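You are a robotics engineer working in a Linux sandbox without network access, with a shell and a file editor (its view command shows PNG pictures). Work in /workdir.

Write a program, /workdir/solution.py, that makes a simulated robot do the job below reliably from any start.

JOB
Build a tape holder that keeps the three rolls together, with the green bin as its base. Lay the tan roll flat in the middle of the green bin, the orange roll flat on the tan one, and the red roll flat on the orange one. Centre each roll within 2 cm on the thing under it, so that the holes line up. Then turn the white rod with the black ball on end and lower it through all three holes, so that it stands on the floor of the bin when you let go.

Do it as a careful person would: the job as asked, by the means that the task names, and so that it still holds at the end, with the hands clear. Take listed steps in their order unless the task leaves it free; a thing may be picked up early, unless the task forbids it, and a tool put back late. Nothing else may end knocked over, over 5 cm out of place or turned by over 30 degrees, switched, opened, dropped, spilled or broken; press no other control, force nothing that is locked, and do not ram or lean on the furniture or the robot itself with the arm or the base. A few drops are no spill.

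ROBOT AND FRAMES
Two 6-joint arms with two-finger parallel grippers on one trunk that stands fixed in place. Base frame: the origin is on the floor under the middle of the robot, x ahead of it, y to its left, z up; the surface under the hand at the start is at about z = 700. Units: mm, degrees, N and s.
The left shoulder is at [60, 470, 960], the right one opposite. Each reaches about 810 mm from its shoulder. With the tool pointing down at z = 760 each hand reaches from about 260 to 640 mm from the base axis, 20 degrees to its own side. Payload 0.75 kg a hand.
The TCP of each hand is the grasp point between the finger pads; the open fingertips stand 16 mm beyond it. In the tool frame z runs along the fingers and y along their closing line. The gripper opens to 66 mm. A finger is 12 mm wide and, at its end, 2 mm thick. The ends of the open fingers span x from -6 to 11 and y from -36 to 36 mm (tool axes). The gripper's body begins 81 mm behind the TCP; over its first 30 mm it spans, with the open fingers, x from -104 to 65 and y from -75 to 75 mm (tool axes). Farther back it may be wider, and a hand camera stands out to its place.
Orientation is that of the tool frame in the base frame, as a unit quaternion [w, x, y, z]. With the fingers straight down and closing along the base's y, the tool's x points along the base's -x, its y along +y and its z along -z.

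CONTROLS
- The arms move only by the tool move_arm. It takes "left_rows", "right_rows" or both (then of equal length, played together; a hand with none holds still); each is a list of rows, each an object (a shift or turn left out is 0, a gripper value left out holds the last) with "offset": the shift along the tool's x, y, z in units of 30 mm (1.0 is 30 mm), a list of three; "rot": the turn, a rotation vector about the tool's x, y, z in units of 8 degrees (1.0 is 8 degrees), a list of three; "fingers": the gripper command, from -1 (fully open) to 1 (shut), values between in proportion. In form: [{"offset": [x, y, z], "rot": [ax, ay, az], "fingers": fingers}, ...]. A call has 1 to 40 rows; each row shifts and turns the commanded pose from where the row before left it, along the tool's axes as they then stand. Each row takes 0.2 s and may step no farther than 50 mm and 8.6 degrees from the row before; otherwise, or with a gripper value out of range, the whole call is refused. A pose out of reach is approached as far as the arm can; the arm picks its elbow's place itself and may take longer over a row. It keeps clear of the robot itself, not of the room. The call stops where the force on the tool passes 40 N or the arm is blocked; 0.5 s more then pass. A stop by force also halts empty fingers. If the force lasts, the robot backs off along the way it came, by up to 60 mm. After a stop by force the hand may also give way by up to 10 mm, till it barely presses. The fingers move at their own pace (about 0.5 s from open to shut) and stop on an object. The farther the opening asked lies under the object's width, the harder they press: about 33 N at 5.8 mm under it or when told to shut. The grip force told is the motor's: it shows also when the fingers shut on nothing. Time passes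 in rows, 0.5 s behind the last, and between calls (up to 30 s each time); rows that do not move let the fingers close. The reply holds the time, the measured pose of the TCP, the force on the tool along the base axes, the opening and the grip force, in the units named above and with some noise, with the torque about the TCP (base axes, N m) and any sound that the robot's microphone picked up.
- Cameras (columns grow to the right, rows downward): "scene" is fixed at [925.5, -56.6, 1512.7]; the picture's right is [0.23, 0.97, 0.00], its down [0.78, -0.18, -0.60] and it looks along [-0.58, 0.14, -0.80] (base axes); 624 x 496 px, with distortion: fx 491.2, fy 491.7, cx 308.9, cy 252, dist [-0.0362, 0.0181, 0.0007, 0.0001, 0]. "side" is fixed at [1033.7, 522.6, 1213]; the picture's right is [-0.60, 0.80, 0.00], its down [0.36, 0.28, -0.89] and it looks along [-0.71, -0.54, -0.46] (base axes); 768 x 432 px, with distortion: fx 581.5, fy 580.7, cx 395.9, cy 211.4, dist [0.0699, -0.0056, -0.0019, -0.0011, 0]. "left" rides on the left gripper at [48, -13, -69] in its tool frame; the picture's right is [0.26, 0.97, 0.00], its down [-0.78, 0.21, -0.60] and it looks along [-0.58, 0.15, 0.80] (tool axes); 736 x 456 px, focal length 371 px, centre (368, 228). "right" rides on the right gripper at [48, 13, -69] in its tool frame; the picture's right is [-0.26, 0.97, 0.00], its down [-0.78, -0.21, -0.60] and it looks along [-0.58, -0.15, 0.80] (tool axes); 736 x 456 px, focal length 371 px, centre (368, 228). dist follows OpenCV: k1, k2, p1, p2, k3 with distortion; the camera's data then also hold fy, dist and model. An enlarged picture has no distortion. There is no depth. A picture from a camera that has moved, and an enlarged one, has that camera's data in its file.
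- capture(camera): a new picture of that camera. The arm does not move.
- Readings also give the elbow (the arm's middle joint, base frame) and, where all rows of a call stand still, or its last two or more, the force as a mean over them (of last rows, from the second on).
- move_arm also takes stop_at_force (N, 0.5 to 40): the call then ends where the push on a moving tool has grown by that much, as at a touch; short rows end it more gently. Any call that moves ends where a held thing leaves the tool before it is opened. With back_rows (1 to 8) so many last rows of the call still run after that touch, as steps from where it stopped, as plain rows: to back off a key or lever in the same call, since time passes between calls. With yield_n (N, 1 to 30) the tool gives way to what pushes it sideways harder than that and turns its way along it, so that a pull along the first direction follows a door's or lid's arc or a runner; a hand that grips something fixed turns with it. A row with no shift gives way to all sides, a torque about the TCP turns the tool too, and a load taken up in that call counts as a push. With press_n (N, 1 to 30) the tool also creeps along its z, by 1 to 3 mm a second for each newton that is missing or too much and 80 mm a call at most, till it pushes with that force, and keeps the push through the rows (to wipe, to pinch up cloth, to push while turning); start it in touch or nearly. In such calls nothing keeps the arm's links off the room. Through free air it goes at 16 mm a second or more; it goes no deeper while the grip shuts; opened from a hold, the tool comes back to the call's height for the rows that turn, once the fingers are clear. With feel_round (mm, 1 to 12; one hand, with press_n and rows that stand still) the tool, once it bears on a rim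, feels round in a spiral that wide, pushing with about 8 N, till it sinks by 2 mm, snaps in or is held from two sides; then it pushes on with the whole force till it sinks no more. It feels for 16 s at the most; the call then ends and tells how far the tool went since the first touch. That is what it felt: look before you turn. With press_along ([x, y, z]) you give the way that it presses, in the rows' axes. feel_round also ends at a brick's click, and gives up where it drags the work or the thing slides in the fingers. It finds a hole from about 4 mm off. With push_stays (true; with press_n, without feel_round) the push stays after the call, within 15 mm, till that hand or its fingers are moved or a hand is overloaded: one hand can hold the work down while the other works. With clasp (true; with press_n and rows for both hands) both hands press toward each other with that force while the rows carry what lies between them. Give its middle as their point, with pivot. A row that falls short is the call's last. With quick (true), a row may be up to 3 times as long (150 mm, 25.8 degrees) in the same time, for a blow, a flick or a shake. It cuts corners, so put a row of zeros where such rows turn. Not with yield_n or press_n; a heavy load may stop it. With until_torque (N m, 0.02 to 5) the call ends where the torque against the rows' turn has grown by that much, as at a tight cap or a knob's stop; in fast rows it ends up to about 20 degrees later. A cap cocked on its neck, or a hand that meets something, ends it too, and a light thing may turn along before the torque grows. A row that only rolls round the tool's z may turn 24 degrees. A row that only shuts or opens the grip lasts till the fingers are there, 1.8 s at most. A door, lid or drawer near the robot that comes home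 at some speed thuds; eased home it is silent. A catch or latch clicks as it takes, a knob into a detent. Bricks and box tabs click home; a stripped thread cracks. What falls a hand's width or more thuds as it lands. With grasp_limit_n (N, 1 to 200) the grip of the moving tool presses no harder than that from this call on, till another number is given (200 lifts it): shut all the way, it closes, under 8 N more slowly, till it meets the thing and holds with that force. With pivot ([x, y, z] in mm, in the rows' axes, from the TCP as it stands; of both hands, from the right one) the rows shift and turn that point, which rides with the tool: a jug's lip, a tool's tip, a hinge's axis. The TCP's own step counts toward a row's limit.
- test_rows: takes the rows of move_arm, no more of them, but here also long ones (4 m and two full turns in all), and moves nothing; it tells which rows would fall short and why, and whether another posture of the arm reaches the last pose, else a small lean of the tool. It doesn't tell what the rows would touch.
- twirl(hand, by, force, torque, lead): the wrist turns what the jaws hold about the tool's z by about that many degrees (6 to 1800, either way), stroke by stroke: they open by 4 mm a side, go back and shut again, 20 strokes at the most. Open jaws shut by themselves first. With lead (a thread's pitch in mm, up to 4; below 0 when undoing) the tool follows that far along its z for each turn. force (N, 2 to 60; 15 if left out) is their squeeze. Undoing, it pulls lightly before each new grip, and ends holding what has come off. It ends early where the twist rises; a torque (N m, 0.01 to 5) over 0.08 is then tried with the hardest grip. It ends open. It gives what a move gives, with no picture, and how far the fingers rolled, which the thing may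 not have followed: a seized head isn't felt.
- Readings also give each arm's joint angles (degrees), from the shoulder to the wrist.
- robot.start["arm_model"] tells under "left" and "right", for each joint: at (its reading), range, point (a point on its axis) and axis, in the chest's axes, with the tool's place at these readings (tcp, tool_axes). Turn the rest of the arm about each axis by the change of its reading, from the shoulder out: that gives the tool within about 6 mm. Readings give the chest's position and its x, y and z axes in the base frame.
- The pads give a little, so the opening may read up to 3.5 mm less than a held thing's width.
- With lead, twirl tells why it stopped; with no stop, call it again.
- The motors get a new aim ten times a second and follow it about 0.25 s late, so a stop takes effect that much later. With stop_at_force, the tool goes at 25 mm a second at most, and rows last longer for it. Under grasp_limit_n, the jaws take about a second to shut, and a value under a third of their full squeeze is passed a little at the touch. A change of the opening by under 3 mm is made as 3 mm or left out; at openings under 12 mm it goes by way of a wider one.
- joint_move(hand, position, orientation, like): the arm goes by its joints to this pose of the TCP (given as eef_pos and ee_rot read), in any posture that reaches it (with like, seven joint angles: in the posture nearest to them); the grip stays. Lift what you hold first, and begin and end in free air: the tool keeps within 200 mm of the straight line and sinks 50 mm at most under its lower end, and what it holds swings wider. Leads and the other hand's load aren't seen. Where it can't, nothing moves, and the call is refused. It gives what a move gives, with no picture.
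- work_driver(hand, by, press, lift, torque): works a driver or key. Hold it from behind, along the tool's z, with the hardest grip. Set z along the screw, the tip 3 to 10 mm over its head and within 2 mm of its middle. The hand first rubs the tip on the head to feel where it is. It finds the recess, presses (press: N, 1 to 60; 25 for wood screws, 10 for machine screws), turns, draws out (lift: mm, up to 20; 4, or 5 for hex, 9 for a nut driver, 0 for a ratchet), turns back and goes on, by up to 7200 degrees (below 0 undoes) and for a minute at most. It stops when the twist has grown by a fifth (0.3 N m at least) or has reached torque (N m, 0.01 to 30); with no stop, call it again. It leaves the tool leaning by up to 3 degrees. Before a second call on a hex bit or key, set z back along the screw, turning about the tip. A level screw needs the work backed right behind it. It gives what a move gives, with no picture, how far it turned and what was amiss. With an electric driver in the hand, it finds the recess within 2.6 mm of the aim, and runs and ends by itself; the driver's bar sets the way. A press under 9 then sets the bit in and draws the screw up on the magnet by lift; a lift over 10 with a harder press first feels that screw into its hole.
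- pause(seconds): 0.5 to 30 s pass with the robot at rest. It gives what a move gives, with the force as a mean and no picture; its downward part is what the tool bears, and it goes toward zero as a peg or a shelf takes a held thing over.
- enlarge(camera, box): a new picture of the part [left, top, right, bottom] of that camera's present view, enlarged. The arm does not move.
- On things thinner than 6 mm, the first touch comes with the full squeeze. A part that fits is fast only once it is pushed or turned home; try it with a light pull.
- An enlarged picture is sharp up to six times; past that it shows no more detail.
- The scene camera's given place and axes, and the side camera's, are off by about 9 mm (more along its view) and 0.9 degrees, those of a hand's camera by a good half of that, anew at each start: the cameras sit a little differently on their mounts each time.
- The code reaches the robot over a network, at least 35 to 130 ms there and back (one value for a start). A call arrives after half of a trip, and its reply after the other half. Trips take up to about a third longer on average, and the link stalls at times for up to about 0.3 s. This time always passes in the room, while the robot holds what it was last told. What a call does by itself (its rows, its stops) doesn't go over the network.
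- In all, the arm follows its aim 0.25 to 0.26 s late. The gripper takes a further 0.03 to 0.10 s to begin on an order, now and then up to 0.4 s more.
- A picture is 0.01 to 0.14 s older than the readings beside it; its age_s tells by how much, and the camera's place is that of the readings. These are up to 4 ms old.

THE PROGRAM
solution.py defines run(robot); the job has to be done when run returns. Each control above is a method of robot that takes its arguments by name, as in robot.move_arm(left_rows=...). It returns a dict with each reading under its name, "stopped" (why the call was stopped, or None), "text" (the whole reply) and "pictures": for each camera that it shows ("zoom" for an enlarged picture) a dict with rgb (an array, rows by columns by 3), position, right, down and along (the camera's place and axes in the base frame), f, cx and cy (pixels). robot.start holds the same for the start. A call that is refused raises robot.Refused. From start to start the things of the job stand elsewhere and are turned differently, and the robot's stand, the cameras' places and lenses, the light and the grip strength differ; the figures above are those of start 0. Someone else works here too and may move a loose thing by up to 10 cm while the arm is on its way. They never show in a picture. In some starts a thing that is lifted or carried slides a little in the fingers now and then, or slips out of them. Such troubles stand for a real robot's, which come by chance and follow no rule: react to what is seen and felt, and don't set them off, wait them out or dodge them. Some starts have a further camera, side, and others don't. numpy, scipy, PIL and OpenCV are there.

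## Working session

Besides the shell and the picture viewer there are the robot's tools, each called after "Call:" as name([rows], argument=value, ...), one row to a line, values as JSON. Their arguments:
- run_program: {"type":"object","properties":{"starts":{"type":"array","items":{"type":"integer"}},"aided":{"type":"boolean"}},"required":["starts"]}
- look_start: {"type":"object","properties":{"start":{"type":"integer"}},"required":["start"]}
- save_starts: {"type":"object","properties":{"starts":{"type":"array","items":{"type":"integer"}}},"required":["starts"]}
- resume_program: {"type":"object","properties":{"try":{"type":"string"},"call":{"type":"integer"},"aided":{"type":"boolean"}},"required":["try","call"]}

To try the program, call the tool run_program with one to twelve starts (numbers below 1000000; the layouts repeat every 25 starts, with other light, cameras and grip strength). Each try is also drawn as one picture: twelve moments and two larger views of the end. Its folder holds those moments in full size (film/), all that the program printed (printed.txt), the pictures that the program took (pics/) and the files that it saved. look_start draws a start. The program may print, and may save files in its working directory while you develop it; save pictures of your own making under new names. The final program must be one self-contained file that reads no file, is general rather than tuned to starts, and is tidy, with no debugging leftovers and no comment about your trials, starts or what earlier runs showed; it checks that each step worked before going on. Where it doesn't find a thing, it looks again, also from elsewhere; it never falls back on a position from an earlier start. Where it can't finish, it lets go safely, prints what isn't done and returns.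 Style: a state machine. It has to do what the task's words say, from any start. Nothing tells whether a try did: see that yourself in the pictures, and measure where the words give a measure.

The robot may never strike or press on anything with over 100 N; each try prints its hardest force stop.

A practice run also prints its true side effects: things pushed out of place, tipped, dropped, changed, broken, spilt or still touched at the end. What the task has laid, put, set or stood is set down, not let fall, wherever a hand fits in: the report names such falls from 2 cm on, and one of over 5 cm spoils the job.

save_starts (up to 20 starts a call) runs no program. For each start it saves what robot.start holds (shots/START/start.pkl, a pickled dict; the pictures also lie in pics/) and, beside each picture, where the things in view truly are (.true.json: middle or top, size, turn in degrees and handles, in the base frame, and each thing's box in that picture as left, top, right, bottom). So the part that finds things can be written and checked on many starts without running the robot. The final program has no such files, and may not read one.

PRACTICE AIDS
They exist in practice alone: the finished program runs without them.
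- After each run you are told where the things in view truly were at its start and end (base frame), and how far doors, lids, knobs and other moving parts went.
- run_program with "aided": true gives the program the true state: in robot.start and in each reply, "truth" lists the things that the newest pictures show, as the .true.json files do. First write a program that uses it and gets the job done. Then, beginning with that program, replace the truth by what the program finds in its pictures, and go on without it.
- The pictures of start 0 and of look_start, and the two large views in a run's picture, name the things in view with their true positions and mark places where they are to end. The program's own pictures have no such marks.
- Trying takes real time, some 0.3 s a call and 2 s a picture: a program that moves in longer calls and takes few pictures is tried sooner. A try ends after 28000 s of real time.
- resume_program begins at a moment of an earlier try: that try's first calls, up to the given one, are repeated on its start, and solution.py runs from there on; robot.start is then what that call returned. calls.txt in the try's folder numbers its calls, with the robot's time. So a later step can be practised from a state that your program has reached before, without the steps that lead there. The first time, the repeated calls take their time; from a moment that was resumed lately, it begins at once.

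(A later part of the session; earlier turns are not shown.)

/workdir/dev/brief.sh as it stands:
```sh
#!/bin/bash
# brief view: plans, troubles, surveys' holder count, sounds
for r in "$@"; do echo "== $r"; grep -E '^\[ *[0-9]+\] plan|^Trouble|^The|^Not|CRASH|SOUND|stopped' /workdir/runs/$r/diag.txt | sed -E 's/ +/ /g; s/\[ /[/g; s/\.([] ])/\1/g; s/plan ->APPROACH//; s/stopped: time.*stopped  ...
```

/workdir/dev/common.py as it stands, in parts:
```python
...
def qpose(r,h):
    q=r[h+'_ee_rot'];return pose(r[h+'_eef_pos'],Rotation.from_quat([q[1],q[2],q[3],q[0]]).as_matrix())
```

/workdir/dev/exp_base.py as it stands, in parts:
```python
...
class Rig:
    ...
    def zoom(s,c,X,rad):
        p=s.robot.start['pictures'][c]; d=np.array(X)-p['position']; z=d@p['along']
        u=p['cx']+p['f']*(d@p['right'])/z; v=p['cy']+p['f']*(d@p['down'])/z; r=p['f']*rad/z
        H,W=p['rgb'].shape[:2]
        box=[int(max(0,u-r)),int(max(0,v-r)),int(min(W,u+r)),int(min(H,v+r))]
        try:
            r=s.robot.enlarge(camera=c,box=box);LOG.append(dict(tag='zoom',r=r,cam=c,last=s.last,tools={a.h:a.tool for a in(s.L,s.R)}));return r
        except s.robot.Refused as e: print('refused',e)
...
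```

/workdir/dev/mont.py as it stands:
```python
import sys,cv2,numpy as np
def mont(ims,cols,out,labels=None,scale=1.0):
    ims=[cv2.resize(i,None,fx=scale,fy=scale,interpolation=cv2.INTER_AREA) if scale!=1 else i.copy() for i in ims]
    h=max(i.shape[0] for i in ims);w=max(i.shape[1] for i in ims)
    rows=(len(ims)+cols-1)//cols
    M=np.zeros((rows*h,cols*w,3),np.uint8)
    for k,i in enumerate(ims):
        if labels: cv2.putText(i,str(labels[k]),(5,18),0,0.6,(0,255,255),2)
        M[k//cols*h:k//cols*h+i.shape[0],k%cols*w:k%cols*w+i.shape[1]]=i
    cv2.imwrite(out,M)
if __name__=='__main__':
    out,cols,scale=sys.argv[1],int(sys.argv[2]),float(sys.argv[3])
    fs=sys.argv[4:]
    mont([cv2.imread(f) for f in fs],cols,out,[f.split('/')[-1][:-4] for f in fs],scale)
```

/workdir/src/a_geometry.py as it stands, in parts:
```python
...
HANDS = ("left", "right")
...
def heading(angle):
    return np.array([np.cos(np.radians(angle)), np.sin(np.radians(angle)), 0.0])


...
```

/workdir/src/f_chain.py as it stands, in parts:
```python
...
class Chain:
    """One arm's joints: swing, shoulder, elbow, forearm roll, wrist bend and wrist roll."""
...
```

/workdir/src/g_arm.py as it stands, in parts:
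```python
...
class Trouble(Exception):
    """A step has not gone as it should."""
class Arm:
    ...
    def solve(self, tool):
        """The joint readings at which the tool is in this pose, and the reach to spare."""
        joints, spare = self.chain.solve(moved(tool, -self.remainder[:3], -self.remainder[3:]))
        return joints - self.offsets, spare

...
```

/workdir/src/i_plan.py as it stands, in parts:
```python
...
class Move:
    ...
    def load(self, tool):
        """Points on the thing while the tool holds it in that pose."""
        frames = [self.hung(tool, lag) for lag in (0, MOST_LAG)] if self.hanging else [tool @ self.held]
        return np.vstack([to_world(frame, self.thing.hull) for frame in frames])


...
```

```bash
cd /workdir; cat > dev/ctx.sh <<'E'
#!/bin/bash
# ctx.sh RUN fromcall tocall
awk -v a=$2 -v b=$3 '{ if (match($0,/^\[ *[0-9]+\]/)) {n=substr($0,2,RLENGTH-2)+0}; if (n>=a && n<=b) print }' /workdir/runs/$1/diag.txt | grep -v '^Trouble.*was stopped' | sed -E 's/ rem\[[^]]*\]//; s/\.0([],])/\1/g; s/ +/ /g; s/\[ /[/g; s/ \]/]/g; s/, / /g; s/stopped: time.*stopped in/stopped in/; s/\(the readings.*//; s/; the commanded.*//; s/\.([] ])/\1/g; s/ opening [0-9]+//; s/green\[0 0 0\] //' | cut -c1-${W:-190}
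E
chmod +x dev/ctx.sh; dev/ctx.sh 015_start9 88 175; echo; dev/ctx.sh 015_start10 150 200
```

```text
[91] survey ->PLAN gauge[1.5 -0.3] tan[1.1 -1.1 0.3] orange[1.5 -0.6 0.3] red[-1.2 -0.4 0] rod[-0.7 0.7 -0] holder 3
[91] plan ->APPROACH red roll right pick[608 142 0 20]
[97] approach->GRASP w44.0 tool[516.9 -91.2 782.5] off[-1.2 -0.3 0.3 4.2 0.3 -1.8] true[568 -78 724] tilt0 est-true[-1.4 -0.1 0] tilt0.0
 probe w16.0 phase-0.5
[100] grasp ->LIFT w16.0 tool[523.2 -73.7 740.8] true[568 -82 724] tilt0 est-true[-1.4 3.9 0] tilt0.0 phase-0.5
[102] lift ->CARRY w16.0 tool[519.7 -74.4 768.4] true[564 -83 751] tilt0 est-true[-1.4 0.4 0.6] tilt0.6 held[-4.7 43.9 15.6] ax[18.7 -0.5 -54.2]
[102] carry ->TROUBLE w16.0 tool[519.7 -74.4 768.4] true[564 -83 751] tilt0 est-true[-1.4 0.4 0.6] tilt0.6 at[606 143 1 20] held[-4.7 43.9 15.6] ax[18.7 -0.5 -54.2]
Trouble in CARRY: the red roll can't be put down as it is held
[104] recover ->CARRY w16.0 tool[519.5 -74.5 768.7] true[564 -83 752] tilt0 est-true[-1.5 0.2 -0] tilt0.5 held[-4.7 44 15.5] ax[18.7 -0.6 -54.2]
[104] carry ->TROUBLE w16.0 tool[519.5 -74.5 768.7] true[564 -83 752] tilt0 est-true[-1.5 0.2 -0] tilt0.5 at[606 143 1 20] held[-4.7 44 15.5] ax[18.7 -0.6 -54.2]
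Trouble in CARRY: the red roll can't be put down as it is held
[106] recover ->CARRY w16.0 tool[519.4 -74.5 768.9] true[564 -83 752] tilt0 est-true[-1.6 0.2 0.2] tilt0.5 held[-4.7 44 15.5] ax[18.7 -0.7 -54.2]
[106] carry ->TROUBLE w16.0 tool[519.4 -74.5 768.9] true[564 -83 752] tilt0 est-true[-1.6 0.2 0.2] tilt0.5 at[605 143 1 20] held[-4.7 44 15.5] ax[18.7 -0.7 -54.2]
Trouble in CARRY: the red roll can't be put down as it is held
[108] recover ->SET_ASIDE w16.0 tool[519.5 -74.6 769.1] true[564 -83 752] tilt0 est-true[-1.5 0.1 0.4] tilt0.5 held[-4.7 44 15.5] ax[18.7 -0.7 -54.2]
[108] set_aside->CARRY w16.0 tool[519.5 -74.6 769.1] true[564 -83 752] tilt0 est-true[-1.5 0.1 0.4] tilt0.5 held[-4.7 44 15.5] ax[18.7 -0.7 -54.2]
 stopped in row 5 (right hand): the held thing left the tool
[109] carry ->TROUBLE w0.0 tool[472.4 -51.8 783.4] true[552 -83 724] tilt0 est-true[10.5 0.1 28.4] tilt0.5 at[587 143 -0 20] held[-4.7 44 15.5] ax[18.7 -0.7 -54.2]
[110] recover ->WITHDRAW w0.0 tool[472.5 -51.8 783.5] true[552 -83 724] tilt0 est-true[10.5 0.1 28.4] tilt0.5
[112] withdraw->SURVEY w31.0 tool[472.9 -66 841.1] true[552 -83 724] tilt0 est-true[10.5 0.1 28.4] tilt0.5
[117] survey ->PLAN gauge[1 -0.1] tan[0.3 -1.3 0.3] orange[0.7 -0.7 0.3] red[-1.4 0.2 0] rod[-1 0.9 -0] holder 3
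[117] plan ->APPROACH red roll right pick[593 -143 -0 20]
[124] approach->GRASP w44.0 tool[528.9 -126.5 782.5] off[-1.4 -1 1.8 3.9 -1.7 -1.2] true[552 -83 724] tilt0 est-true[-1.6 0.3 0] tilt0.0
 probe w19.8 phase17.3
 probe w16.6 phase-4.0
[131] grasp ->LIFT w16.6 tool[532.5 -122.4 741.4] true[548 -82 724] tilt0 est-true[2.4 -0.7 0] tilt0.0 phase-4.0
[133] lift ->CARRY w16.4 tool[530.7 -123.9 769.8] true[547 -84 752] tilt1 est-true[-1.4 1.5 -0.6] tilt0.7 held[-4.9 -44.1 17.6] ax[18.8 -0.4 -54.1]
[136] carry ->ALIGN w16.4 tool[351 104.1 884.2] true[329 140 868] tilt0 est-true[216.7 -222.8 -116.6] tilt0.7 at[644 -147 -0 20] held[-4.9 -44.1 17.6] ax[18.8 -0.4 -54.1]
[139] align ->CARRY w16.4 tool[349.1 101.3 886.6] true[328 141 868] tilt0 est-true[0.4 -0.6 0.6] tilt0.6 inbin[-3.6 4.4 138] ph10.0 held[-4.8 -44.1 17.7] ax[18.7 -0.5 -54.2]
[139] carry ->TROUBLE w16.4 tool[349.1 101.3 886.6] true[328 141 868] tilt0 est-true[0.4 -0.6 0.6] tilt0.6 at[640 -146 0 20] held[-4.8 -44.1 17.7] ax[18.7 -0.5 -54.2]
Trouble in CARRY: the red roll can't be put down as it is held
[141] recover ->CARRY w16.4 tool[348.8 101.8 886.9] true[328 141 868] tilt1 est-true[0.1 -0.1 0.7] tilt0.7 held[-4.8 -44.1 17.8] ax[18.6 -0.5 -54.2]
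[141] carry ->TROUBLE w16.4 tool[348.8 101.8 886.9] true[328 141 868] tilt1 est-true[0.1 -0.1 0.7] tilt0.7 at[640 -146 0 20] held[-4.8 -44.1 17.8] ax[18.6 -0.5 -54.2]
Trouble in CARRY: the red roll can't be put down as it is held
[143] recover ->CARRY w16.4 tool[348.7 101.9 886.9] true[328 141 868] tilt1 est-true[0 -0 0.7] tilt0.7 held[-4.8 -44.1 17.8] ax[18.6 -0.5 -54.2]
[143] carry ->TROUBLE w16.4 tool[348.7 101.9 886.9] true[328 141 868] tilt1 est-true[0 -0 0.7] tilt0.7 at[640 -146 0 20] held[-4.8 -44.1 17.8] ax[18.6 -0.5 -54.2]
Trouble in CARRY: the red roll can't be put down as it is held
[145] recover ->SET_ASIDE w16.4 tool[348.6 101.9 886.9] true[328 141 868] tilt1 est-true[-0.2 -0.1 0.7] tilt0.7 held[-4.8 -44.1 17.8] ax[18.6 -0.5 -54.2]
[145] set_aside->CARRY w16.4 tool[348.6 101.9 886.9] true[328 141 868] tilt1 est-true[-0.2 -0.1 0.7] tilt0.7 held[-4.8 -44.1 17.8] ax[18.6 -0.5 -54.2]
 stopped in row 5 (right hand): the force on the tool passed its limit at 40 N 
[146] carry ->TROUBLE w16.0 tool[349.2 87.9 866.6] true[331 129 847] tilt5 est-true[-3.2 11.9 21.7] tilt0.7 at[628 -147 -1 18] held[-4.8 -44.1 17.8] ax[18.6 -0.5 -54.2]
[148] recover ->SET_ASIDE w16.0 tool[348.7 88.4 865.8] true[331 130 846] tilt5 est-true[-0.6 -1.4 0.8] tilt5.1 held[-2.3 -44.2 18.6] ax[13.2 -1 -55.8]
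[148] set_aside->CARRY w16.0 tool[348.7 88.4 865.8] true[331 130 846] tilt5 est-true[-0.6 -1.4 0.8] tilt5.1 held[-2.3 -44.2 18.6] ax[13.2 -1 -55.8]
[151] carry ->ALIGN w16.0 tool[349.7 -64.5 841.3] true[345 -15 819] tilt2 est-true[-14.6 143.6 27.8] tilt5.1 at[498 -141 1 14] held[-2.3 -44.2 18.6] ax[13.2 -1 -55.8]
[158] align ->LOWER w15.8 tool[351.7 -66.4 776.3] true[344 -22 755] tilt1 est-true[-1.6 -0.4 -0.7] tilt0.8 inbin[-167.3 5.5 25] ph-8.0 held[-2.7 -44.1 23.5] ax[12 -1.4 -56]
[166] lower ->RELEASE w15.8 tool[349.5 -68.5 746.4] true[341 -25 724] tilt0 est-true[-0.9 0.2 -0.3] tilt0.2 inbin[-170 8.8 -6] ph-8.0 held[-2.5 -44.2 23.5] ax[11.6 -1 -56.1]
[171] release ->SURVEY w33.8 tool[340.7 -70.1 800.7] true[341 -25 724] tilt0 est-true[-0.9 0.1 0] tilt0.0 inbin[-170 8.8 -6] ph-8.0

[150] lift ->CARRY w22.8 tool[453.5 111.7 754.2] true[451 113 751] tilt1 est-true[-0.9 -0.3 0.7] tilt0.7 hang-90 ball[-78.5 0.9 3]
[153] carry ->ALIGN w23.2 tool[433.3 76 765.1] true[439 80 762] tilt6 est-true[11.1 33 -10.3] tilt0.7 at[550 57 -0 -1] hang-90 ball[-78.5 0.9 3]
[156] align ->LOWER w23.2 tool[435.3 76 767.8] true[439 80 762] tilt6 est-true[-2.4 -0.8 2.6] tilt0.8 inbin[163.3 227.2 32] ph0.0 hang-93 ball[-78.4 0.3 7.1]
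[165] lower ->RELEASE w23.2 tool[434.6 76 725.7] true[438 80 722] tilt5 est-true[-2.2 -1.3 0.8] tilt1.2 inbin[162.5 227.9 -8] ph-1.0 hang-95 ball[-78.6 0.1 9.6]
[170] release ->SURVEY w41.0 tool[433 81.1 772.7] true[440 79 721] tilt0 est-true[-2.4 -0.4 2.2] tilt1.6 inbin[163.4 225.8 -9] ph-1.0
[175] survey ->PLAN gauge[-2.4 6.3] tan[0.1 -1 0.3] orange[0.8 0.4 0.3] red[0.1 -1.4 0.3] rod[-1.3 -0.2 -0] holder 4
[175] plan ->APPROACH rod right pick[589 -24 8 -10]
[181] approach->GRASP w55.9 tool[408.8 -4.9 767.3] off[-0.3 -3 4.5 1.2 -2.9 2] true[440 79 721] tilt0 est-true[-1 -0.1 0] tilt0.0
[184] grasp ->LIFT w38.0 tool[421.4 2.8 725.6] true[442 79 721] tilt0 est-true[-3 -0.1 0] tilt0.0
[185] lift ->UPEND w37.6 tool[416.6 0.3 906.5] true[427 -1 824] tilt88 est-true[12 79.9 -103] tilt0.0 hang2 ball[3 -0 4]
[191] upend ->CARRY w36.9 tool[388.4 -37.5 922.2] true[398 -13 845] tilt102 est-true[-8.8 -6.6 -6.5] tilt77.9 at[540 150 -0 17] hang5 ball[-0.7 -1.9 3.5]
[194] carry ->ALIGN w35.7 tool[462.3 -197.6 1072.8] true[459 -194 998] tilt87 est-true[-69.8 174.8 -159.5] tilt77.9 at[484 138 -0 5] hang5 ball[-0.7 -1.9 3.5]
[198] align ->TROUBLE w35.0 tool[459.7 -195.9 1058.1] true[447 -207 986] tilt78 est-true[19.4 28.4 4.6] tilt76.0 inbin[-15.1 2.2 256] ph14.0 hang-8 ball[-0.7 -1.8 2.3]
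Trouble in ALIGN: the fingers don't hold the rod
[199] recover ->WITHDRAW w35.0 tool[459.6 -195.9 1058.1] true[447 -207 986] tilt78 est-true[19.4 28.4 4.6] tilt76.0
```

```bash
cd /workdir && dev/brief.sh 015_start13 | head -30; n=$(grep -B1 -m1 'stopped' runs/015_start13/diag.txt | head -1 | cut -c2-4); dev/ctx.sh 015_start13 $((n-22)) $((n+25)); echo; dev/ctx.sh 015_start14 165 235
```

```text
== 015_start13
[5]  tan roll left pick[413 55 -0 -0]
[44]  orange roll right pick[429 -141 -0 10]
 stopped in row 4 (right hand): the held thing left the tool; the commanded pose is now the measured one
Trouble in LIFT: the right arm was stopped in row 4 (right hand): the held thing left the tool; the commanded pose is now the meas
[67]  orange roll right pick[411 105 0 10]
[70]  orange roll right pick[469 -65 -0 10]
[73]  orange roll right pick[481 108 -0 10]
      3 Trouble in CARRY: the orange roll can't be put down as it is held
Trouble in LOWER: the orange roll doesn't go down
[150]  orange roll right pick[511 126 -0 10]
[191]  red roll left pick[656 -22 0 -25]
 stopped in row 3 (left hand): the force on the tool passed its limit at 40 N (the readings are from after the stop); the commande
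Trouble in LIFT: the left arm was stopped in row 3 (left hand): the force on the tool passed its limit at 40 N (the readings are f
 stopped in row 5 (left hand): the force on the tool passed its limit at 40 N (the readings are from after the stop); the commande
Trouble in CARRY: the left arm was stopped in row 5 (left hand): the force on the tool passed its limit at 40 N (the readings are 
 stopped in row 3 (left hand): the force on the tool passed its limit at 40 N (the readings are from after the stop); the commande
Trouble in CARRY: the left arm was stopped in row 3 (left hand): the force on the tool passed its limit at 40 N (the readings are 
 stopped in row 3 (left hand): the force on the tool passed its limit at 40 N (the readings are from after the stop); the commande
Trouble in CARRY: the left arm was stopped in row 3 (left hand): the force on the tool passed its limit at 40 N (the readings are 
 stopped in row 6 (left hand): the force on the tool passed its limit at 40 N (the readings are from after the stop); the commande
Trouble in CARRY: the left arm was stopped in row 6 (left hand): the force on the tool passed its limit at 40 N (the readings are 
 stopped in row 7 (left hand): the force on the tool passed its limit at 40 N (the readings are from after the stop); the commande
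Trouble in CARRY: the left arm was stopped in row 7 (left hand): the force on the tool passed its limit at 40 N (the readings are 
 stopped in row 5 (left hand): the force on the tool passed its limit at 47 N (the readings are from after the stop); the commande
Trouble in CARRY: the left arm was stopped in row 5 (left hand): the force on the tool passed its limit at 47 N (the readings are 
[234]  red roll left pick[600 -40 0 -10]
[276]  rod left pick[542 -61 0 -0]
The tape holder is built.
[39] release ->SURVEY w26.9 tool[386.7 27.2 789.3] true[376 67 730] tilt0 est-true[-0.4 0.1 0.3] tilt0.0 inbin[-1 -2 0] ph-1.0
[44] survey ->PLAN gauge[-2 1.3] tan[-0.5 1.4 0.3] orange[-0.3 0.3 0] red[-0.8 0.4 0] rod[-1.5 1.1 0] holder 2
[44] plan ->APPROACH orange roll right pick[429 -141 -0 10]
[51] approach->GRASP w44.0 tool[424.6 -260 781.7] off[1 -0.5 0.6 -1.9 -1.9 -2] true[443 -215 725] tilt0 est-true[-0 0.1 0] tilt0.0
 probe w18.9 phase-12.2
 probe w16.0 phase1.0
[57] grasp ->LIFT w16.0 tool[419.2 -253.6 737.4] true[438 -213 726] tilt1 est-true[5 -1.9 -1] tilt0.0 phase1.0
 stopped in row 4 (right hand): the held thing left the tool
[58] lift ->TROUBLE w0.0 tool[418 -254.4 771.4] true[438 -218 725] tilt0 est-true[5 3.1 0] tilt0.0 held[1 -44.6 13.3] ax[10 0 -56.4]
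[59] recover ->WITHDRAW w0.0 tool[418 -254.4 771.4] true[438 -218 725] tilt0 est-true[5 3.1 0] tilt0.0
[61] withdraw->SURVEY w30.9 tool[413.9 -248.8 824.9] true[438 -218 725] tilt0 est-true[5 3.1 0] tilt0.0
[67] survey ->PLAN gauge[-1.7 1] tan[-1.5 0.1 0.3] orange[-0.4 -0.1 0] red[-0.8 0.3 0] rod[-1.4 1 0] holder 2
[67] plan ->APPROACH orange roll right pick[411 105 0 10]
[70] approach->PLAN w44.0 tool[404.2 -251.7 827.1] off[1 -0.6 0.8 -1.9 -2.1 -2.1] true[467 -143 725] tilt0 est-true[-6.5 -15 0] tilt0.0
[70] plan ->APPROACH orange roll right pick[469 -65 -0 10]
[73] approach->PLAN w44.0 tool[411.3 -151.9 826.4] off[1 -0.6 0.8 -1.9 -2.1 -2.1] true[468 -140 725] tilt0 est-true[-0.5 0.1 0] tilt0.0
[73] plan ->APPROACH orange roll right pick[481 108 -0 10]
[79] approach->GRASP w44.0 tool[431.2 -165.7 784] off[1.4 -0.5 0.6 -2.5 -2.2 -1.7] true[468 -140 725] tilt0 est-true[-0.5 0.2 0] tilt0.0
 probe w15.8 phase0.8
[82] grasp ->LIFT w15.8 tool[427.4 -160.3 737.8] true[467 -144 726] tilt1 est-true[0.5 4.2 -1] tilt0.0 phase0.8

[169] grasp ->LIFT w23.3 tool[611.9 233.4 729.4] true[618 231 721] tilt2 est-true[-3.3 1.3 0] tilt0.0
[171] lift ->CARRY w23.3 tool[609.1 231.8 758.3] true[616 230 751] tilt3 est-true[-3.8 1.9 3.1] tilt0.0 hang79 ball[82.9 -2.1 -10.6]
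[174] carry ->ALIGN w23.3 tool[600.2 241.5 764.2] true[592 230 758] tilt23 est-true[19.5 1.8 -3.9] tilt0.0 at[592 -33 -0 -11] hang79 ball[82.9 -2.1 -10.6]
[181] align ->LOWER w23.3 tool[599 237.6 757.4] true[598 240 752] tilt23 est-true[-0.7 -1.9 0.3] tilt0.0 inbin[175.8 183.1 22] ph13.0 hang80 ball[83 -2.2 -9.9]
[195] lower ->TROUBLE w23.3 tool[601 239.5 729.7] true[600 241 724] tilt23 est-true[-0.8 -1 0.4] tilt2.9 inbin[177.8 184.1 -6] ph13.0 hang84 ball[84 -1.8 -3]
Trouble in LOWER: the rod doesn't go down
[197] recover ->CARRY w23.3 tool[600.6 239.8 729.6] true[600 241 724] tilt23 est-true[-1.2 -0.7 0.4] tilt3.1 hang85 ball[84.1 -1.7 -2.6]
[200] carry ->ALIGN w23.3 tool[591.8 244.9 745.9] true[590 246 741] tilt22 est-true[8.9 -5.5 -16.6] tilt3.1 at[584 -33 -1 -3] hang85 ball[84.1 -1.7 -2.6]
[203] align ->CARRY w23.3 tool[592 244.1 746.9] true[591 246 741] tilt22 est-true[-1.4 -1.4 0.7] tilt1.1 inbin[168.7 189 11] ph13.0 hang86 ball[84.2 -1.3 -0.6]
[203] carry ->TROUBLE w23.3 tool[592 244.1 746.9] true[591 246 741] tilt22 est-true[-1.4 -1.4 0.7] tilt1.1 at[584 -33 -1 -3] hang86 ball[84.2 -1.3 -0.6]
Trouble in CARRY: the rod can't be put down as it is held
[205] recover ->CARRY w23.3 tool[592.3 244 747] true[591 246 741] tilt22 est-true[-1 -1.4 0.7] tilt1.0 hang86 ball[84.2 -1.2 -0.5]
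[205] carry ->TROUBLE w23.3 tool[592.3 244 747] true[591 246 741] tilt22 est-true[-1 -1.4 0.7] tilt1.0 at[585 -33 -1 -3] hang86 ball[84.2 -1.2 -0.5]
Trouble in CARRY: the rod can't be put down as it is held
[207] recover ->SET_ASIDE w23.3 tool[592.4 244 747] true[591 247 741] tilt22 est-true[-0.9 -2.4 0.7] tilt0.9 hang86 ball[84.2 -1.2 -0.4]
[207] set_aside->CARRY w23.3 tool[592.4 244 747] true[591 247 741] tilt22 est-true[-0.9 -2.4 0.7] tilt0.9 hang86 ball[84.2 -1.2 -0.4]
[210] carry ->ALIGN w23.3 tool[574.9 243.3 763.5] true[579 238 758] tilt23 est-true[10.8 6.9 -16.3] tilt0.9 at[569 -66 -0 -4] hang86 ball[84.2 -1.2 -0.4]
[213] align ->LOWER w23.3 tool[580.2 239 764.1] true[579 238 758] tilt23 est-true[-0.9 0.3 0.7] tilt1.0 inbin[156.9 180.8 28] ph10.0 hang86 ball[84.2 -1.2 -0.4]
[223] lower ->RELEASE w22.9 tool[578.4 240.3 730.4] true[577 240 724] tilt24 est-true[-0.9 0.1 -0.6] tilt2.2 inbin[154.8 182.7 -6] ph8.0 hang86 ball[84.4 -1.1 1.4]
[228] release ->SURVEY w41.1 tool[570.1 239.5 774.4] true[584 233 721] tilt0 est-true[-0.9 1 0] tilt0.0 inbin[162 175.9 -9] ph8.0
[234] survey ->PLAN gauge[-6.6 1.4] tan[-1.3 0.4 0.3] orange[-0.5 0.1 0.3] red[-1 0.1 0.3] rod[0.1 0.2 0] holder 4
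[234] plan ->APPROACH rod left pick[556 -74 8 10]
```

```bash
cd /workdir && dev/ctx.sh 015_start13 84 150; dev/ctx.sh 015_start13 186 234; dev/ctx.sh 015_start10 199 214; cat runs/015_start10/printed.txt | tail -5
```

```text
[84] lift ->CARRY w15.8 tool[424.9 -162.4 766.2] true[465 -146 754] tilt1 est-true[-0.3 -0.3 -0.5] tilt0.7 held[-2.6 43.2 11.6] ax[9.1 -0.9 -56.6]
[87] carry ->ALIGN w16.2 tool[336.9 42.2 835.2] true[376 69 801] tilt1 est-true[88.4 -215.4 -47.5] tilt0.7 at[582 115 -6 4] held[-2.6 43.2 11.6] ax[9.1 -0.9 -56.6]
[90] align ->CARRY w16.2 tool[340.4 41.5 828.9] true[376 69 802] tilt1 est-true[6.5 1.4 14] tilt21.1 inbin[-3 -2 72] ph0.0 held[-3.1 48.9 19.2] ax[7.6 -13.3 -55.2]
[90] carry ->TROUBLE w16.2 tool[340.4 41.5 828.9] true[376 69 802] tilt1 est-true[6.5 1.4 14] tilt21.1 at[583 115 -8 5] held[-3.1 48.9 19.2] ax[7.6 -13.3 -55.2]
Trouble in CARRY: the orange roll can't be put down as it is held
[92] recover ->CARRY w16.2 tool[340.5 42.1 829] true[376 69 802] tilt1 est-true[5.8 3.4 13.6] tilt21.7 held[-1.6 49 20] ax[3.2 -14 -55.5]
[92] carry ->TROUBLE w16.2 tool[340.5 42.1 829] true[376 69 802] tilt1 est-true[5.8 3.4 13.6] tilt21.7 at[584 115 -8 5] held[-1.6 49 20] ax[3.2 -14 -55.5]
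Trouble in CARRY: the orange roll can't be put down as it is held
[94] recover ->CARRY w16.2 tool[340.6 42.1 828.8] true[376 69 802] tilt1 est-true[6.8 2.5 13.7] tilt23.6 held[-2.8 49.3 19.5] ax[5.4 -15.9 -54.8]
[94] carry ->TROUBLE w16.2 tool[340.6 42.1 828.8] true[376 69 802] tilt1 est-true[6.8 2.5 13.7] tilt23.6 at[584 115 -8 5] held[-2.8 49.3 19.5] ax[5.4 -15.9 -54.8]
Trouble in CARRY: the orange roll can't be put down as it is held
[96] recover ->SET_ASIDE w16.2 tool[340.6 42.2 828.7] true[376 69 801] tilt1 est-true[0.7 9.2 22.3] tilt20.8 held[6.8 49.2 12.7] ax[-5.9 -9.9 -56.1]
[96] set_aside->CARRY w16.2 tool[340.6 42.2 828.7] true[376 69 801] tilt1 est-true[0.7 9.2 22.3] tilt20.8 held[6.8 49.2 12.7] ax[-5.9 -9.9 -56.1]
[99] carry ->ALIGN w15.8 tool[415.9 -114.9 824.9] true[450 -112 788] tilt16 est-true[-74.4 190.5 35.3] tilt20.8 at[503 120 11 -6] held[6.8 49.2 12.7] ax[-5.9 -9.9 -56.1]
[114] align ->LOWER w15.8 tool[413.8 -102.7 794.5] true[455 -93 760] tilt1 est-true[-0.2 -0 -0.1] tilt1.1 inbin[159 77 30] ph17.0 held[-2.9 46.4 28.4] ax[2 -7.4 -56.8]
[119] lower ->TROUBLE w15.8 tool[416.1 -102.6 773.1] true[459 -94 738] tilt0 est-true[-0.4 0 -0.3] tilt0.2 inbin[160 81 8] ph17.0 held[-3.8 42.9 35.8] ax[1.4 0.7 -57.3]
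Trouble in LOWER: the orange roll doesn't go down
[121] recover ->SET_ASIDE w15.8 tool[415.8 -102.9 772.6] true[459 -94 737] tilt0 est-true[-0.7 -0.2 0.1] tilt0.3 held[-3.8 42.9 35.8] ax[1.4 0.7 -57.3]
[121] set_aside->CARRY w15.8 tool[415.8 -102.9 772.6] true[459 -94 737] tilt0 est-true[-0.7 -0.2 0.1] tilt0.3 held[-3.8 42.9 35.8] ax[1.4 0.7 -57.3]
[124] carry ->ALIGN w15.8 tool[414.8 -104.6 841] true[456 -96 796] tilt4 est-true[2.7 1.8 -58.9] tilt0.3 at[509 121 -0 1] held[-3.8 42.9 35.8] ax[1.4 0.7 -57.3]
[131] align ->LOWER w15.8 tool[416.8 -101.6 800.3] true[461 -94 760] tilt0 est-true[-0.2 0.1 -0.4] tilt0.4 inbin[160 83 30] ph16.0 held[-2.9 41.5 43.8] ax[-1.6 3.7 -57.2]
[139] lower ->RELEASE w15.8 tool[416.2 -101.2 765.7] true[460 -94 725] tilt0 est-true[0 0.1 -0.1] tilt0.1 inbin[160 82 -5] ph16.0 held[-3 41.5 43.6] ax[-1.3 3.6 -57.2]
[144] release ->SURVEY w33.8 tool[413.2 -101.4 819.2] true[460 -94 725] tilt0 est-true[0.1 0.4 0] tilt0.0 inbin[160 82 -5] ph16.0
[150] survey ->PLAN gauge[-0.9 1] tan[-0.7 0.3 0.3] orange[-0.2 0.5 0] red[-0.8 0.4 0] rod[-1.6 1.1 0] holder 2
[150] plan ->APPROACH orange roll right pick[511 126 -0 10]
[191] survey ->PLAN gauge[-1.1 0.7] tan[-0.2 -0.4 0.3] orange[-0.8 -0.2 0.3] red[-0.8 0.4 0] rod[-1.8 0.8 0] holder 3
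[191] plan ->APPROACH red roll left pick[656 -22 0 -25]
[197] approach->GRASP w43.9 tool[546.7 61.6 785] off[0.4 -0.1 0.4 -0.8 -0.4 -3.4] true[554 13 724] tilt0 est-true[-0.8 0.7 0] tilt0.0
 probe w18.5 phase-11.1
 probe w19.4 phase15.3
 probe w15.8 phase-0.9
[207] grasp ->LIFT w15.8 tool[585.1 46.1 745.7] true[556 14 724] tilt0 est-true[-2.8 -0.3 0] tilt0.0 phase-0.9
 stopped in row 3 (left hand): the force on the tool passed its limit at 40 N 
[208] lift ->TROUBLE w15.8 tool[581.7 46.4 755.2] true[552 14 734] tilt0 est-true[1.2 -0.3 -10] tilt0.0 held[9.2 -44.6 18.9] ax[-24.2 0 -51.9]
[210] recover ->CARRY w15.8 tool[581.3 46.9 754.3] true[552 15 733] tilt1 est-true[-1.7 1 -1] tilt1.5 held[10.5 -43.8 19.6] ax[-24.9 0.1 -51.6]
 stopped in row 5 (left hand): the force on the tool passed its limit at 40 N 
[211] carry ->TROUBLE w15.8 tool[573.5 54.8 756.6] true[542 23 735] tilt4 est-true[8.3 -7 -3] tilt1.5 at[662 4 -0 -21] held[10.5 -43.8 19.6] ax[-24.9 0.1 -51.6]
[213] recover ->CARRY w15.8 tool[573 54.9 755.7] true[542 24 734] tilt4 est-true[-1.1 0.9 -0.3] tilt5.3 held[10.5 -43.8 19.6] ax[-24.9 0.1 -51.6]
 stopped in row 3 (left hand): the force on the tool passed its limit at 40 N 
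[214] carry ->TROUBLE w15.8 tool[569.9 58.3 756.3] true[538 27 735] tilt6 est-true[2.9 -2.1 -1.3] tilt5.3 at[657 4 -0 -19] held[10.5 -43.8 19.6] ax[-24.9 0.1 -51.6]
[216] recover ->SET_ASIDE w15.8 tool[570.1 58 756.3] true[539 27 735] tilt6 est-true[-1.4 1.4 -0.7] tilt6.4 held[10.6 -43.8 19.6] ax[-24.9 0.1 -51.6]
[216] set_aside->CARRY w15.8 tool[570.1 58 756.3] true[539 27 735] tilt6 est-true[-1.4 1.4 -0.7] tilt6.4 held[10.6 -43.8 19.6] ax[-24.9 0.1 -51.6]
 stopped in row 3 (left hand): the force on the tool passed its limit at 40 N 
[217] carry ->TROUBLE w15.8 tool[569 59.4 762.2] true[537 29 741] tilt6 est-true[0.6 -0.6 -6.7] tilt6.4 at[655 4 -0 -19] held[10.6 -43.8 19.6] ax[-24.9 0.1 -51.6]
[219] recover ->SET_ASIDE w15.8 tool[569.2 59.4 762] true[537 29 740] tilt6 est-true[-0.5 1.1 -0.2] tilt6.9 held[10.6 -43.8 19.6] ax[-24.9 0.1 -51.6]
[219] set_aside->CARRY w15.8 tool[569.2 59.4 762] true[537 29 740] tilt6 est-true[-0.5 1.1 -0.2] tilt6.9 held[10.6 -43.8 19.6] ax[-24.9 0.1 -51.6]
 stopped in row 6 (left hand): the force on the tool passed its limit at 40 N 
[220] carry ->TROUBLE w15.8 tool[562.1 66.6 767.5] true[529 37 746] tilt8 est-true[7.5 -6.9 -6.2] tilt6.9 at[646 5 -0 -16] held[10.6 -43.8 19.6] ax[-24.9 0.1 -51.6]
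[222] recover ->SET_ASIDE w15.8 tool[562.4 66.3 768.2] true[529 36 747] tilt8 est-true[-0.1 1.6 -0.6] tilt9.1 held[10.4 -43.8 19.6] ax[-24.1 0.3 -52]
[222] set_aside->CARRY w15.8 tool[562.4 66.3 768.2] true[529 36 747] tilt8 est-true[-0.1 1.6 -0.6] tilt9.1 held[10.4 -43.8 19.6] ax[-24.1 0.3 -52]
 stopped in row 7 (left hand): the force on the tool passed its limit at 40 N 
[223] carry ->TROUBLE w15.8 tool[562.3 69.7 854.9] true[529 40 834] tilt7 est-true[-0.1 -2.4 -87.6] tilt9.1 at[644 6 -0 -17] held[10.4 -43.8 19.6] ax[-24.1 0.3 -52]
[225] recover ->SET_ASIDE w15.8 tool[561.6 68.4 853.4] true[529 39 832] tilt7 est-true[-0.8 0.9 -0.8] tilt7.7 held[10.3 -43.8 19.7] ax[-24 0.3 -52]
[225] set_aside->CARRY w15.8 tool[561.6 68.4 853.4] true[529 39 832] tilt7 est-true[-0.8 0.9 -0.8] tilt7.7 held[10.3 -43.8 19.7] ax[-24 0.3 -52]
 stopped in row 5 (left hand): the force on the tool passed its limit at 47 N 
[226] carry ->TROUBLE w15.8 tool[553.3 81.4 825.9] true[519 53 805] tilt8 est-true[9.2 -13.1 26.2] tilt7.7 at[629 8 -0 -16] held[10.3 -43.8 19.7] ax[-24 0.3 -52]
[226] recover ->SINK w15.8 tool[553.3 81.4 825.9] true[519 53 805] tilt8 est-true[9.2 -13.1 26.2] tilt7.7 held[10.3 -43.8 19.7] ax[-24 0.3 -52]
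[227] sink ->WITHDRAW w15.8 tool[559.4 76.5 766.1] true[526 48 745] tilt7 est-true[2.2 -8.1 86.2] tilt7.7
[229] withdraw->SURVEY w30.8 tool[548.5 87.2 812.5] true[524 47 724] tilt0 est-true[4.2 -7.1 107.2] tilt7.7
[234] survey ->PLAN gauge[-1.2 0.7] tan[-0.2 -0.4 0.3] orange[-0.7 -0.3 0.3] red[-1.2 0.3 0] rod[-1.8 0.8 0] holder 3
[234] plan ->APPROACH red roll left pick[600 -40 0 -10]
[199] recover ->WITHDRAW w35.0 tool[459.6 -195.9 1058.1] true[447 -207 986] tilt78 est-true[19.4 28.4 4.6] tilt76.0
[201] withdraw->SURVEY w52.1 tool[459.4 -188.1 1109.4] true[692 -41 721] tilt180 est-true[-225.6 -137.6 269.6] tilt76.0
[206] survey ->PLAN gauge[-3.4 6.7] tan[-0.8 -0.5 0.3] orange[-0.7 0.9 0.3] red[-1.4 -0.5 0.3] rod[-1.6 -0.7 -0] holder 4
[206] plan ->TROUBLE 
Trouble in PLAN: no hand can get at the rod
[206] recover ->SURVEY 
[210] survey ->PLAN gauge[-3.9 6.7] tan[-1.4 -0.5 0.3] orange[-1 0.6 0.3] red[-1.3 -0.4 0.3] rod[-1.5 -0.4 -0] holder 4
[210] plan ->TROUBLE 
Trouble in PLAN: no hand can get at the rod
[210] recover ->SURVEY 
[214] survey ->PLAN gauge[-4.1 6.8] tan[-1.3 -0.5 0.3] orange[-0.9 0.5 0.3] red[-1.1 -0.4 0.3] rod[-1.3 -0.2 -0] holder 4
[214] plan ->TROUBLE 
Trouble in PLAN: no hand can get at the rod
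Not in place: rod
[214] give_up ->DONE 
Trouble in PLAN: no hand can get at the rod
Trouble in PLAN: no hand can get at the rod
Trouble in PLAN: no hand can get at the rod
Not in place: rod
cpu 55 s True
```

```bash
cd /workdir && python3 - <<'E'
import glob,os,sys
sys.path.insert(0,'dev')
import cv2
from mont import mont
fs=sorted(glob.glob('runs/015_start10/pics/*right.png'))[-6:]+sorted(glob.glob('runs/015_start10/pics/*zoom.png'))[-8:]
print([os.path.basename(f) for f in fs])
fs=fs[:6]
mont([cv2.imread(f) for f in fs],3,'dev/a.png',[os.path.basename(f) for f in fs],0.6)
E
```

```text
['151_right.png', '203_right.png', '205_right.png', '207_right.png', '216_right.png', '221_right.png', '222_zoom.png', '223_zoom.png', '230_zoom.png', '231_zoom.png', '234_zoom.png', '235_zoom.png', '238_zoom.png', '239_zoom.png']
```

View /workdir/dev/a.png

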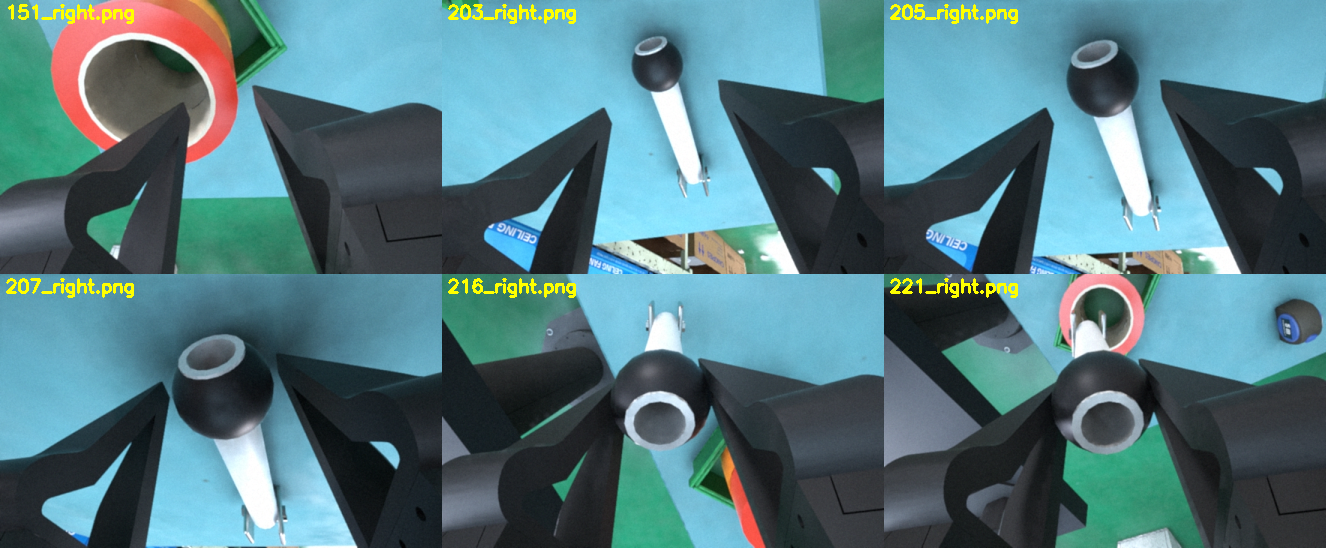

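```bash
cd /workdir && cat > dev/f1.py <<'E'
from common import *
class R: pass
rows=[]
for d in sorted(glob.glob('runs/01[45]_*')):
    log=pickle.load(open(d+'/log.pkl','rb'));st=log[0][2]
    ch={h:Chain(st,h) for h in HANDS};out=[]
    prev=st
    for n,(name,kw,r) in enumerate(log):
        if name=='move_arm' and isinstance(r,dict):
            h='left' if 'left_rows' in kw else 'right'
            T=qpose(r,h);q,sp=ch[h].solve(T);q0=ch[h].solve(qpose(prev,h))[0];F=np.array(r[h+'_force'])
            rad=heading(q[0]);out.append((sp,np.linalg.norm(F),F@rad,F[2],n,bool(r['stopped'] and 'force' in r['stopped'])))
            if out[-1][-1]: print('   stop',d[-7:],n,'spare %.0f'%sp,'F',F,'rad %.1f'%(F@rad),'dq',q-q0,'q',q.round(),len(kw[h+'_rows']))
        if isinstance(r,dict) and 'left_eef_pos' in r: prev=r
    o=np.array(out)
    print(d[-11:],' '.join('%d-%d:%s'%(a,b,'%.0f/%.0f'%(np.median(o[m,1]),o[m,1].max()) if (m:=(o[:,0]>=a)&(o[:,0]<b)).any() else '-') for a,b in((0,15),(15,25),(25,35),(35,45),(45,60),(60,100),(100,300))))
E
python3 dev/f1.py; python3 - <<'E'
import pickle
log=pickle.load(open('/workdir/runs/015_start13/log.pkl','rb'))
print(log[208][2]['stopped']);print(log[226][2]['stopped']);print(log[208][1])
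E
```

```text
/014_start0 0-15:- 15-25:20/30 25-35:15/34 35-45:17/32 45-60:22/23 60-100:18/25 100-300:12/20
/014_start4 0-15:- 15-25:- 25-35:12/31 35-45:18/30 45-60:19/28 60-100:16/20 100-300:13/22
/014_start5 0-15:- 15-25:- 25-35:28/32 35-45:25/31 45-60:10/32 60-100:13/30 100-300:14/21
/014_start8 0-15:34/38 15-25:19/36 25-35:30/30 35-45:24/27 45-60:15/24 60-100:19/27 100-300:14/21
015_start10 0-15:6/8 15-25:28/30 25-35:17/30 35-45:19/19 45-60:19/26 60-100:18/27 100-300:12/20
015_start11 0-15:- 15-25:- 25-35:25/32 35-45:23/28 45-60:22/32 60-100:10/24 100-300:12/20
015_start12 0-15:- 15-25:- 25-35:14/28 35-45:27/31 45-60:10/25 60-100:14/23 100-300:12/21
   stop start13 208 spare 14 F [ 8.6 -7.3  1.5] rad 11.3 dq [-0.09 -1.53  1.05 -0.21  1.15  0.2 ] q [-39.  69.  36.  -2.  51.   9.] 4
   stop start13 211 spare 14 F [ 13.  -10.9  -0.7] rad 17.0 dq [ 0.02 -0.38 -0.66  0.51  4.77 -0.5 ] q [-39.  68.  36.  -1.  55.   9.] 17
   stop start13 214 spare 14 F [-11.2   9.    1.4] rad -14.4 dq [-0.01 -0.4   0.4   0.31  1.26 -0.09] q [-39.  68.  36.  -1.  57.   9.] 17
   stop start13 217 spare 15 F [-0.3  0.   1.4] rad -0.2 dq [-0.04 -0.62 -0.03  0.37  1.22  0.  ] q [-39.  67.  36.  -1.  58.   9.] 18
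   stop start13 220 spare 14 F [-20.9  17.6  -1.4] rad -27.3 dq [ 0.06 -0.5  -0.75  0.25  4.53 -0.16] q [-39.  66.  36.  -1.  62.   9.] 18
   stop start13 223 spare 15 F [-28.2  22.1  -4.4] rad -35.8 dq [ 0.29 -8.76  0.93 -0.13  6.29  1.09] q [-38.  58.  37.  -1.  68.  10.] 20
   stop start13 226 spare 27 F [-22.7  18.   -2.3] rad -29.0 dq [ 0.76 -2.05  9.03 -1.09 -5.36  3.74] q [-38.  56.  45.  -2.  63.  14.] 16
015_start13 0-15:17/37 15-25:27/36 25-35:12/31 35-45:26/32 45-60:23/32 60-100:20/28 100-300:13/23
015_start14 0-15:12/36 15-25:29/34 25-35:25/34 35-45:24/29 45-60:24/28 60-100:18/25 100-300:14/23
/015_start2 0-15:- 15-25:32/32 25-35:32/34 35-45:30/30 45-60:17/31 60-100:11/25 100-300:14/25
/015_start3 0-15:- 15-25:23/31 25-35:16/29 35-45:22/28 45-60:26/28 60-100:19/24 100-300:13/23
/015_start6 0-15:- 15-25:29/29 25-35:27/33 35-45:16/28 45-60:25/27 60-100:10/28 100-300:11/18
/015_start7 0-15:- 15-25:- 25-35:18/27 35-45:23/28 45-60:21/24 60-100:16/25 100-300:12/20
   stop _start9 146 spare 12 F [-13.6 -33.3  -4.4] rad -36.0 dq [-0.57 -3.02  9.46 -0.17 -4.44  1.14] q [  68.   58.   34.  -16.   75. -140.] 13
/015_start9 0-15:30/38 15-25:33/33 25-35:- 35-45:18/25 45-60:24/31 60-100:22/25 100-300:11/23
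stopped in row 3 (left hand): the force on the tool passed its limit at 40 N (the readings are from after the stop); the commanded pose is now the measured one
stopped in row 5 (left hand): the force on the tool passed its limit at 47 N (the readings are from after the stop); the commanded pose is now the measured one
{'left_rows': [{'offset': [-0.6707818537874422, 0.052506972559604036, -1.0374469402447404], 'rot': [-0.019096108771148368, -0.22278017498082617, -0.004904535218419501], 'fingers': 1.0}, {'offset': [-0.15166099910338743, -0.006155097914590139, -0.35089863272812827], 'rot': [0.011532796683991856, 0.0017795745308831316, -0.00911323616973723], 'fingers': 1.0}, {'offset': [-0.151377611049755, -0.006261851318502446, -0.3509878542376062], 'rot': [0.010877774095859867, 0.001884334185419093, -0.008533024371380125], 'fingers': 1.0}, {'offset': [0.0, 0.0, 0.0], 'rot': [0.0, 0.0, 0.0], 'fingers': 1.0}]}
```

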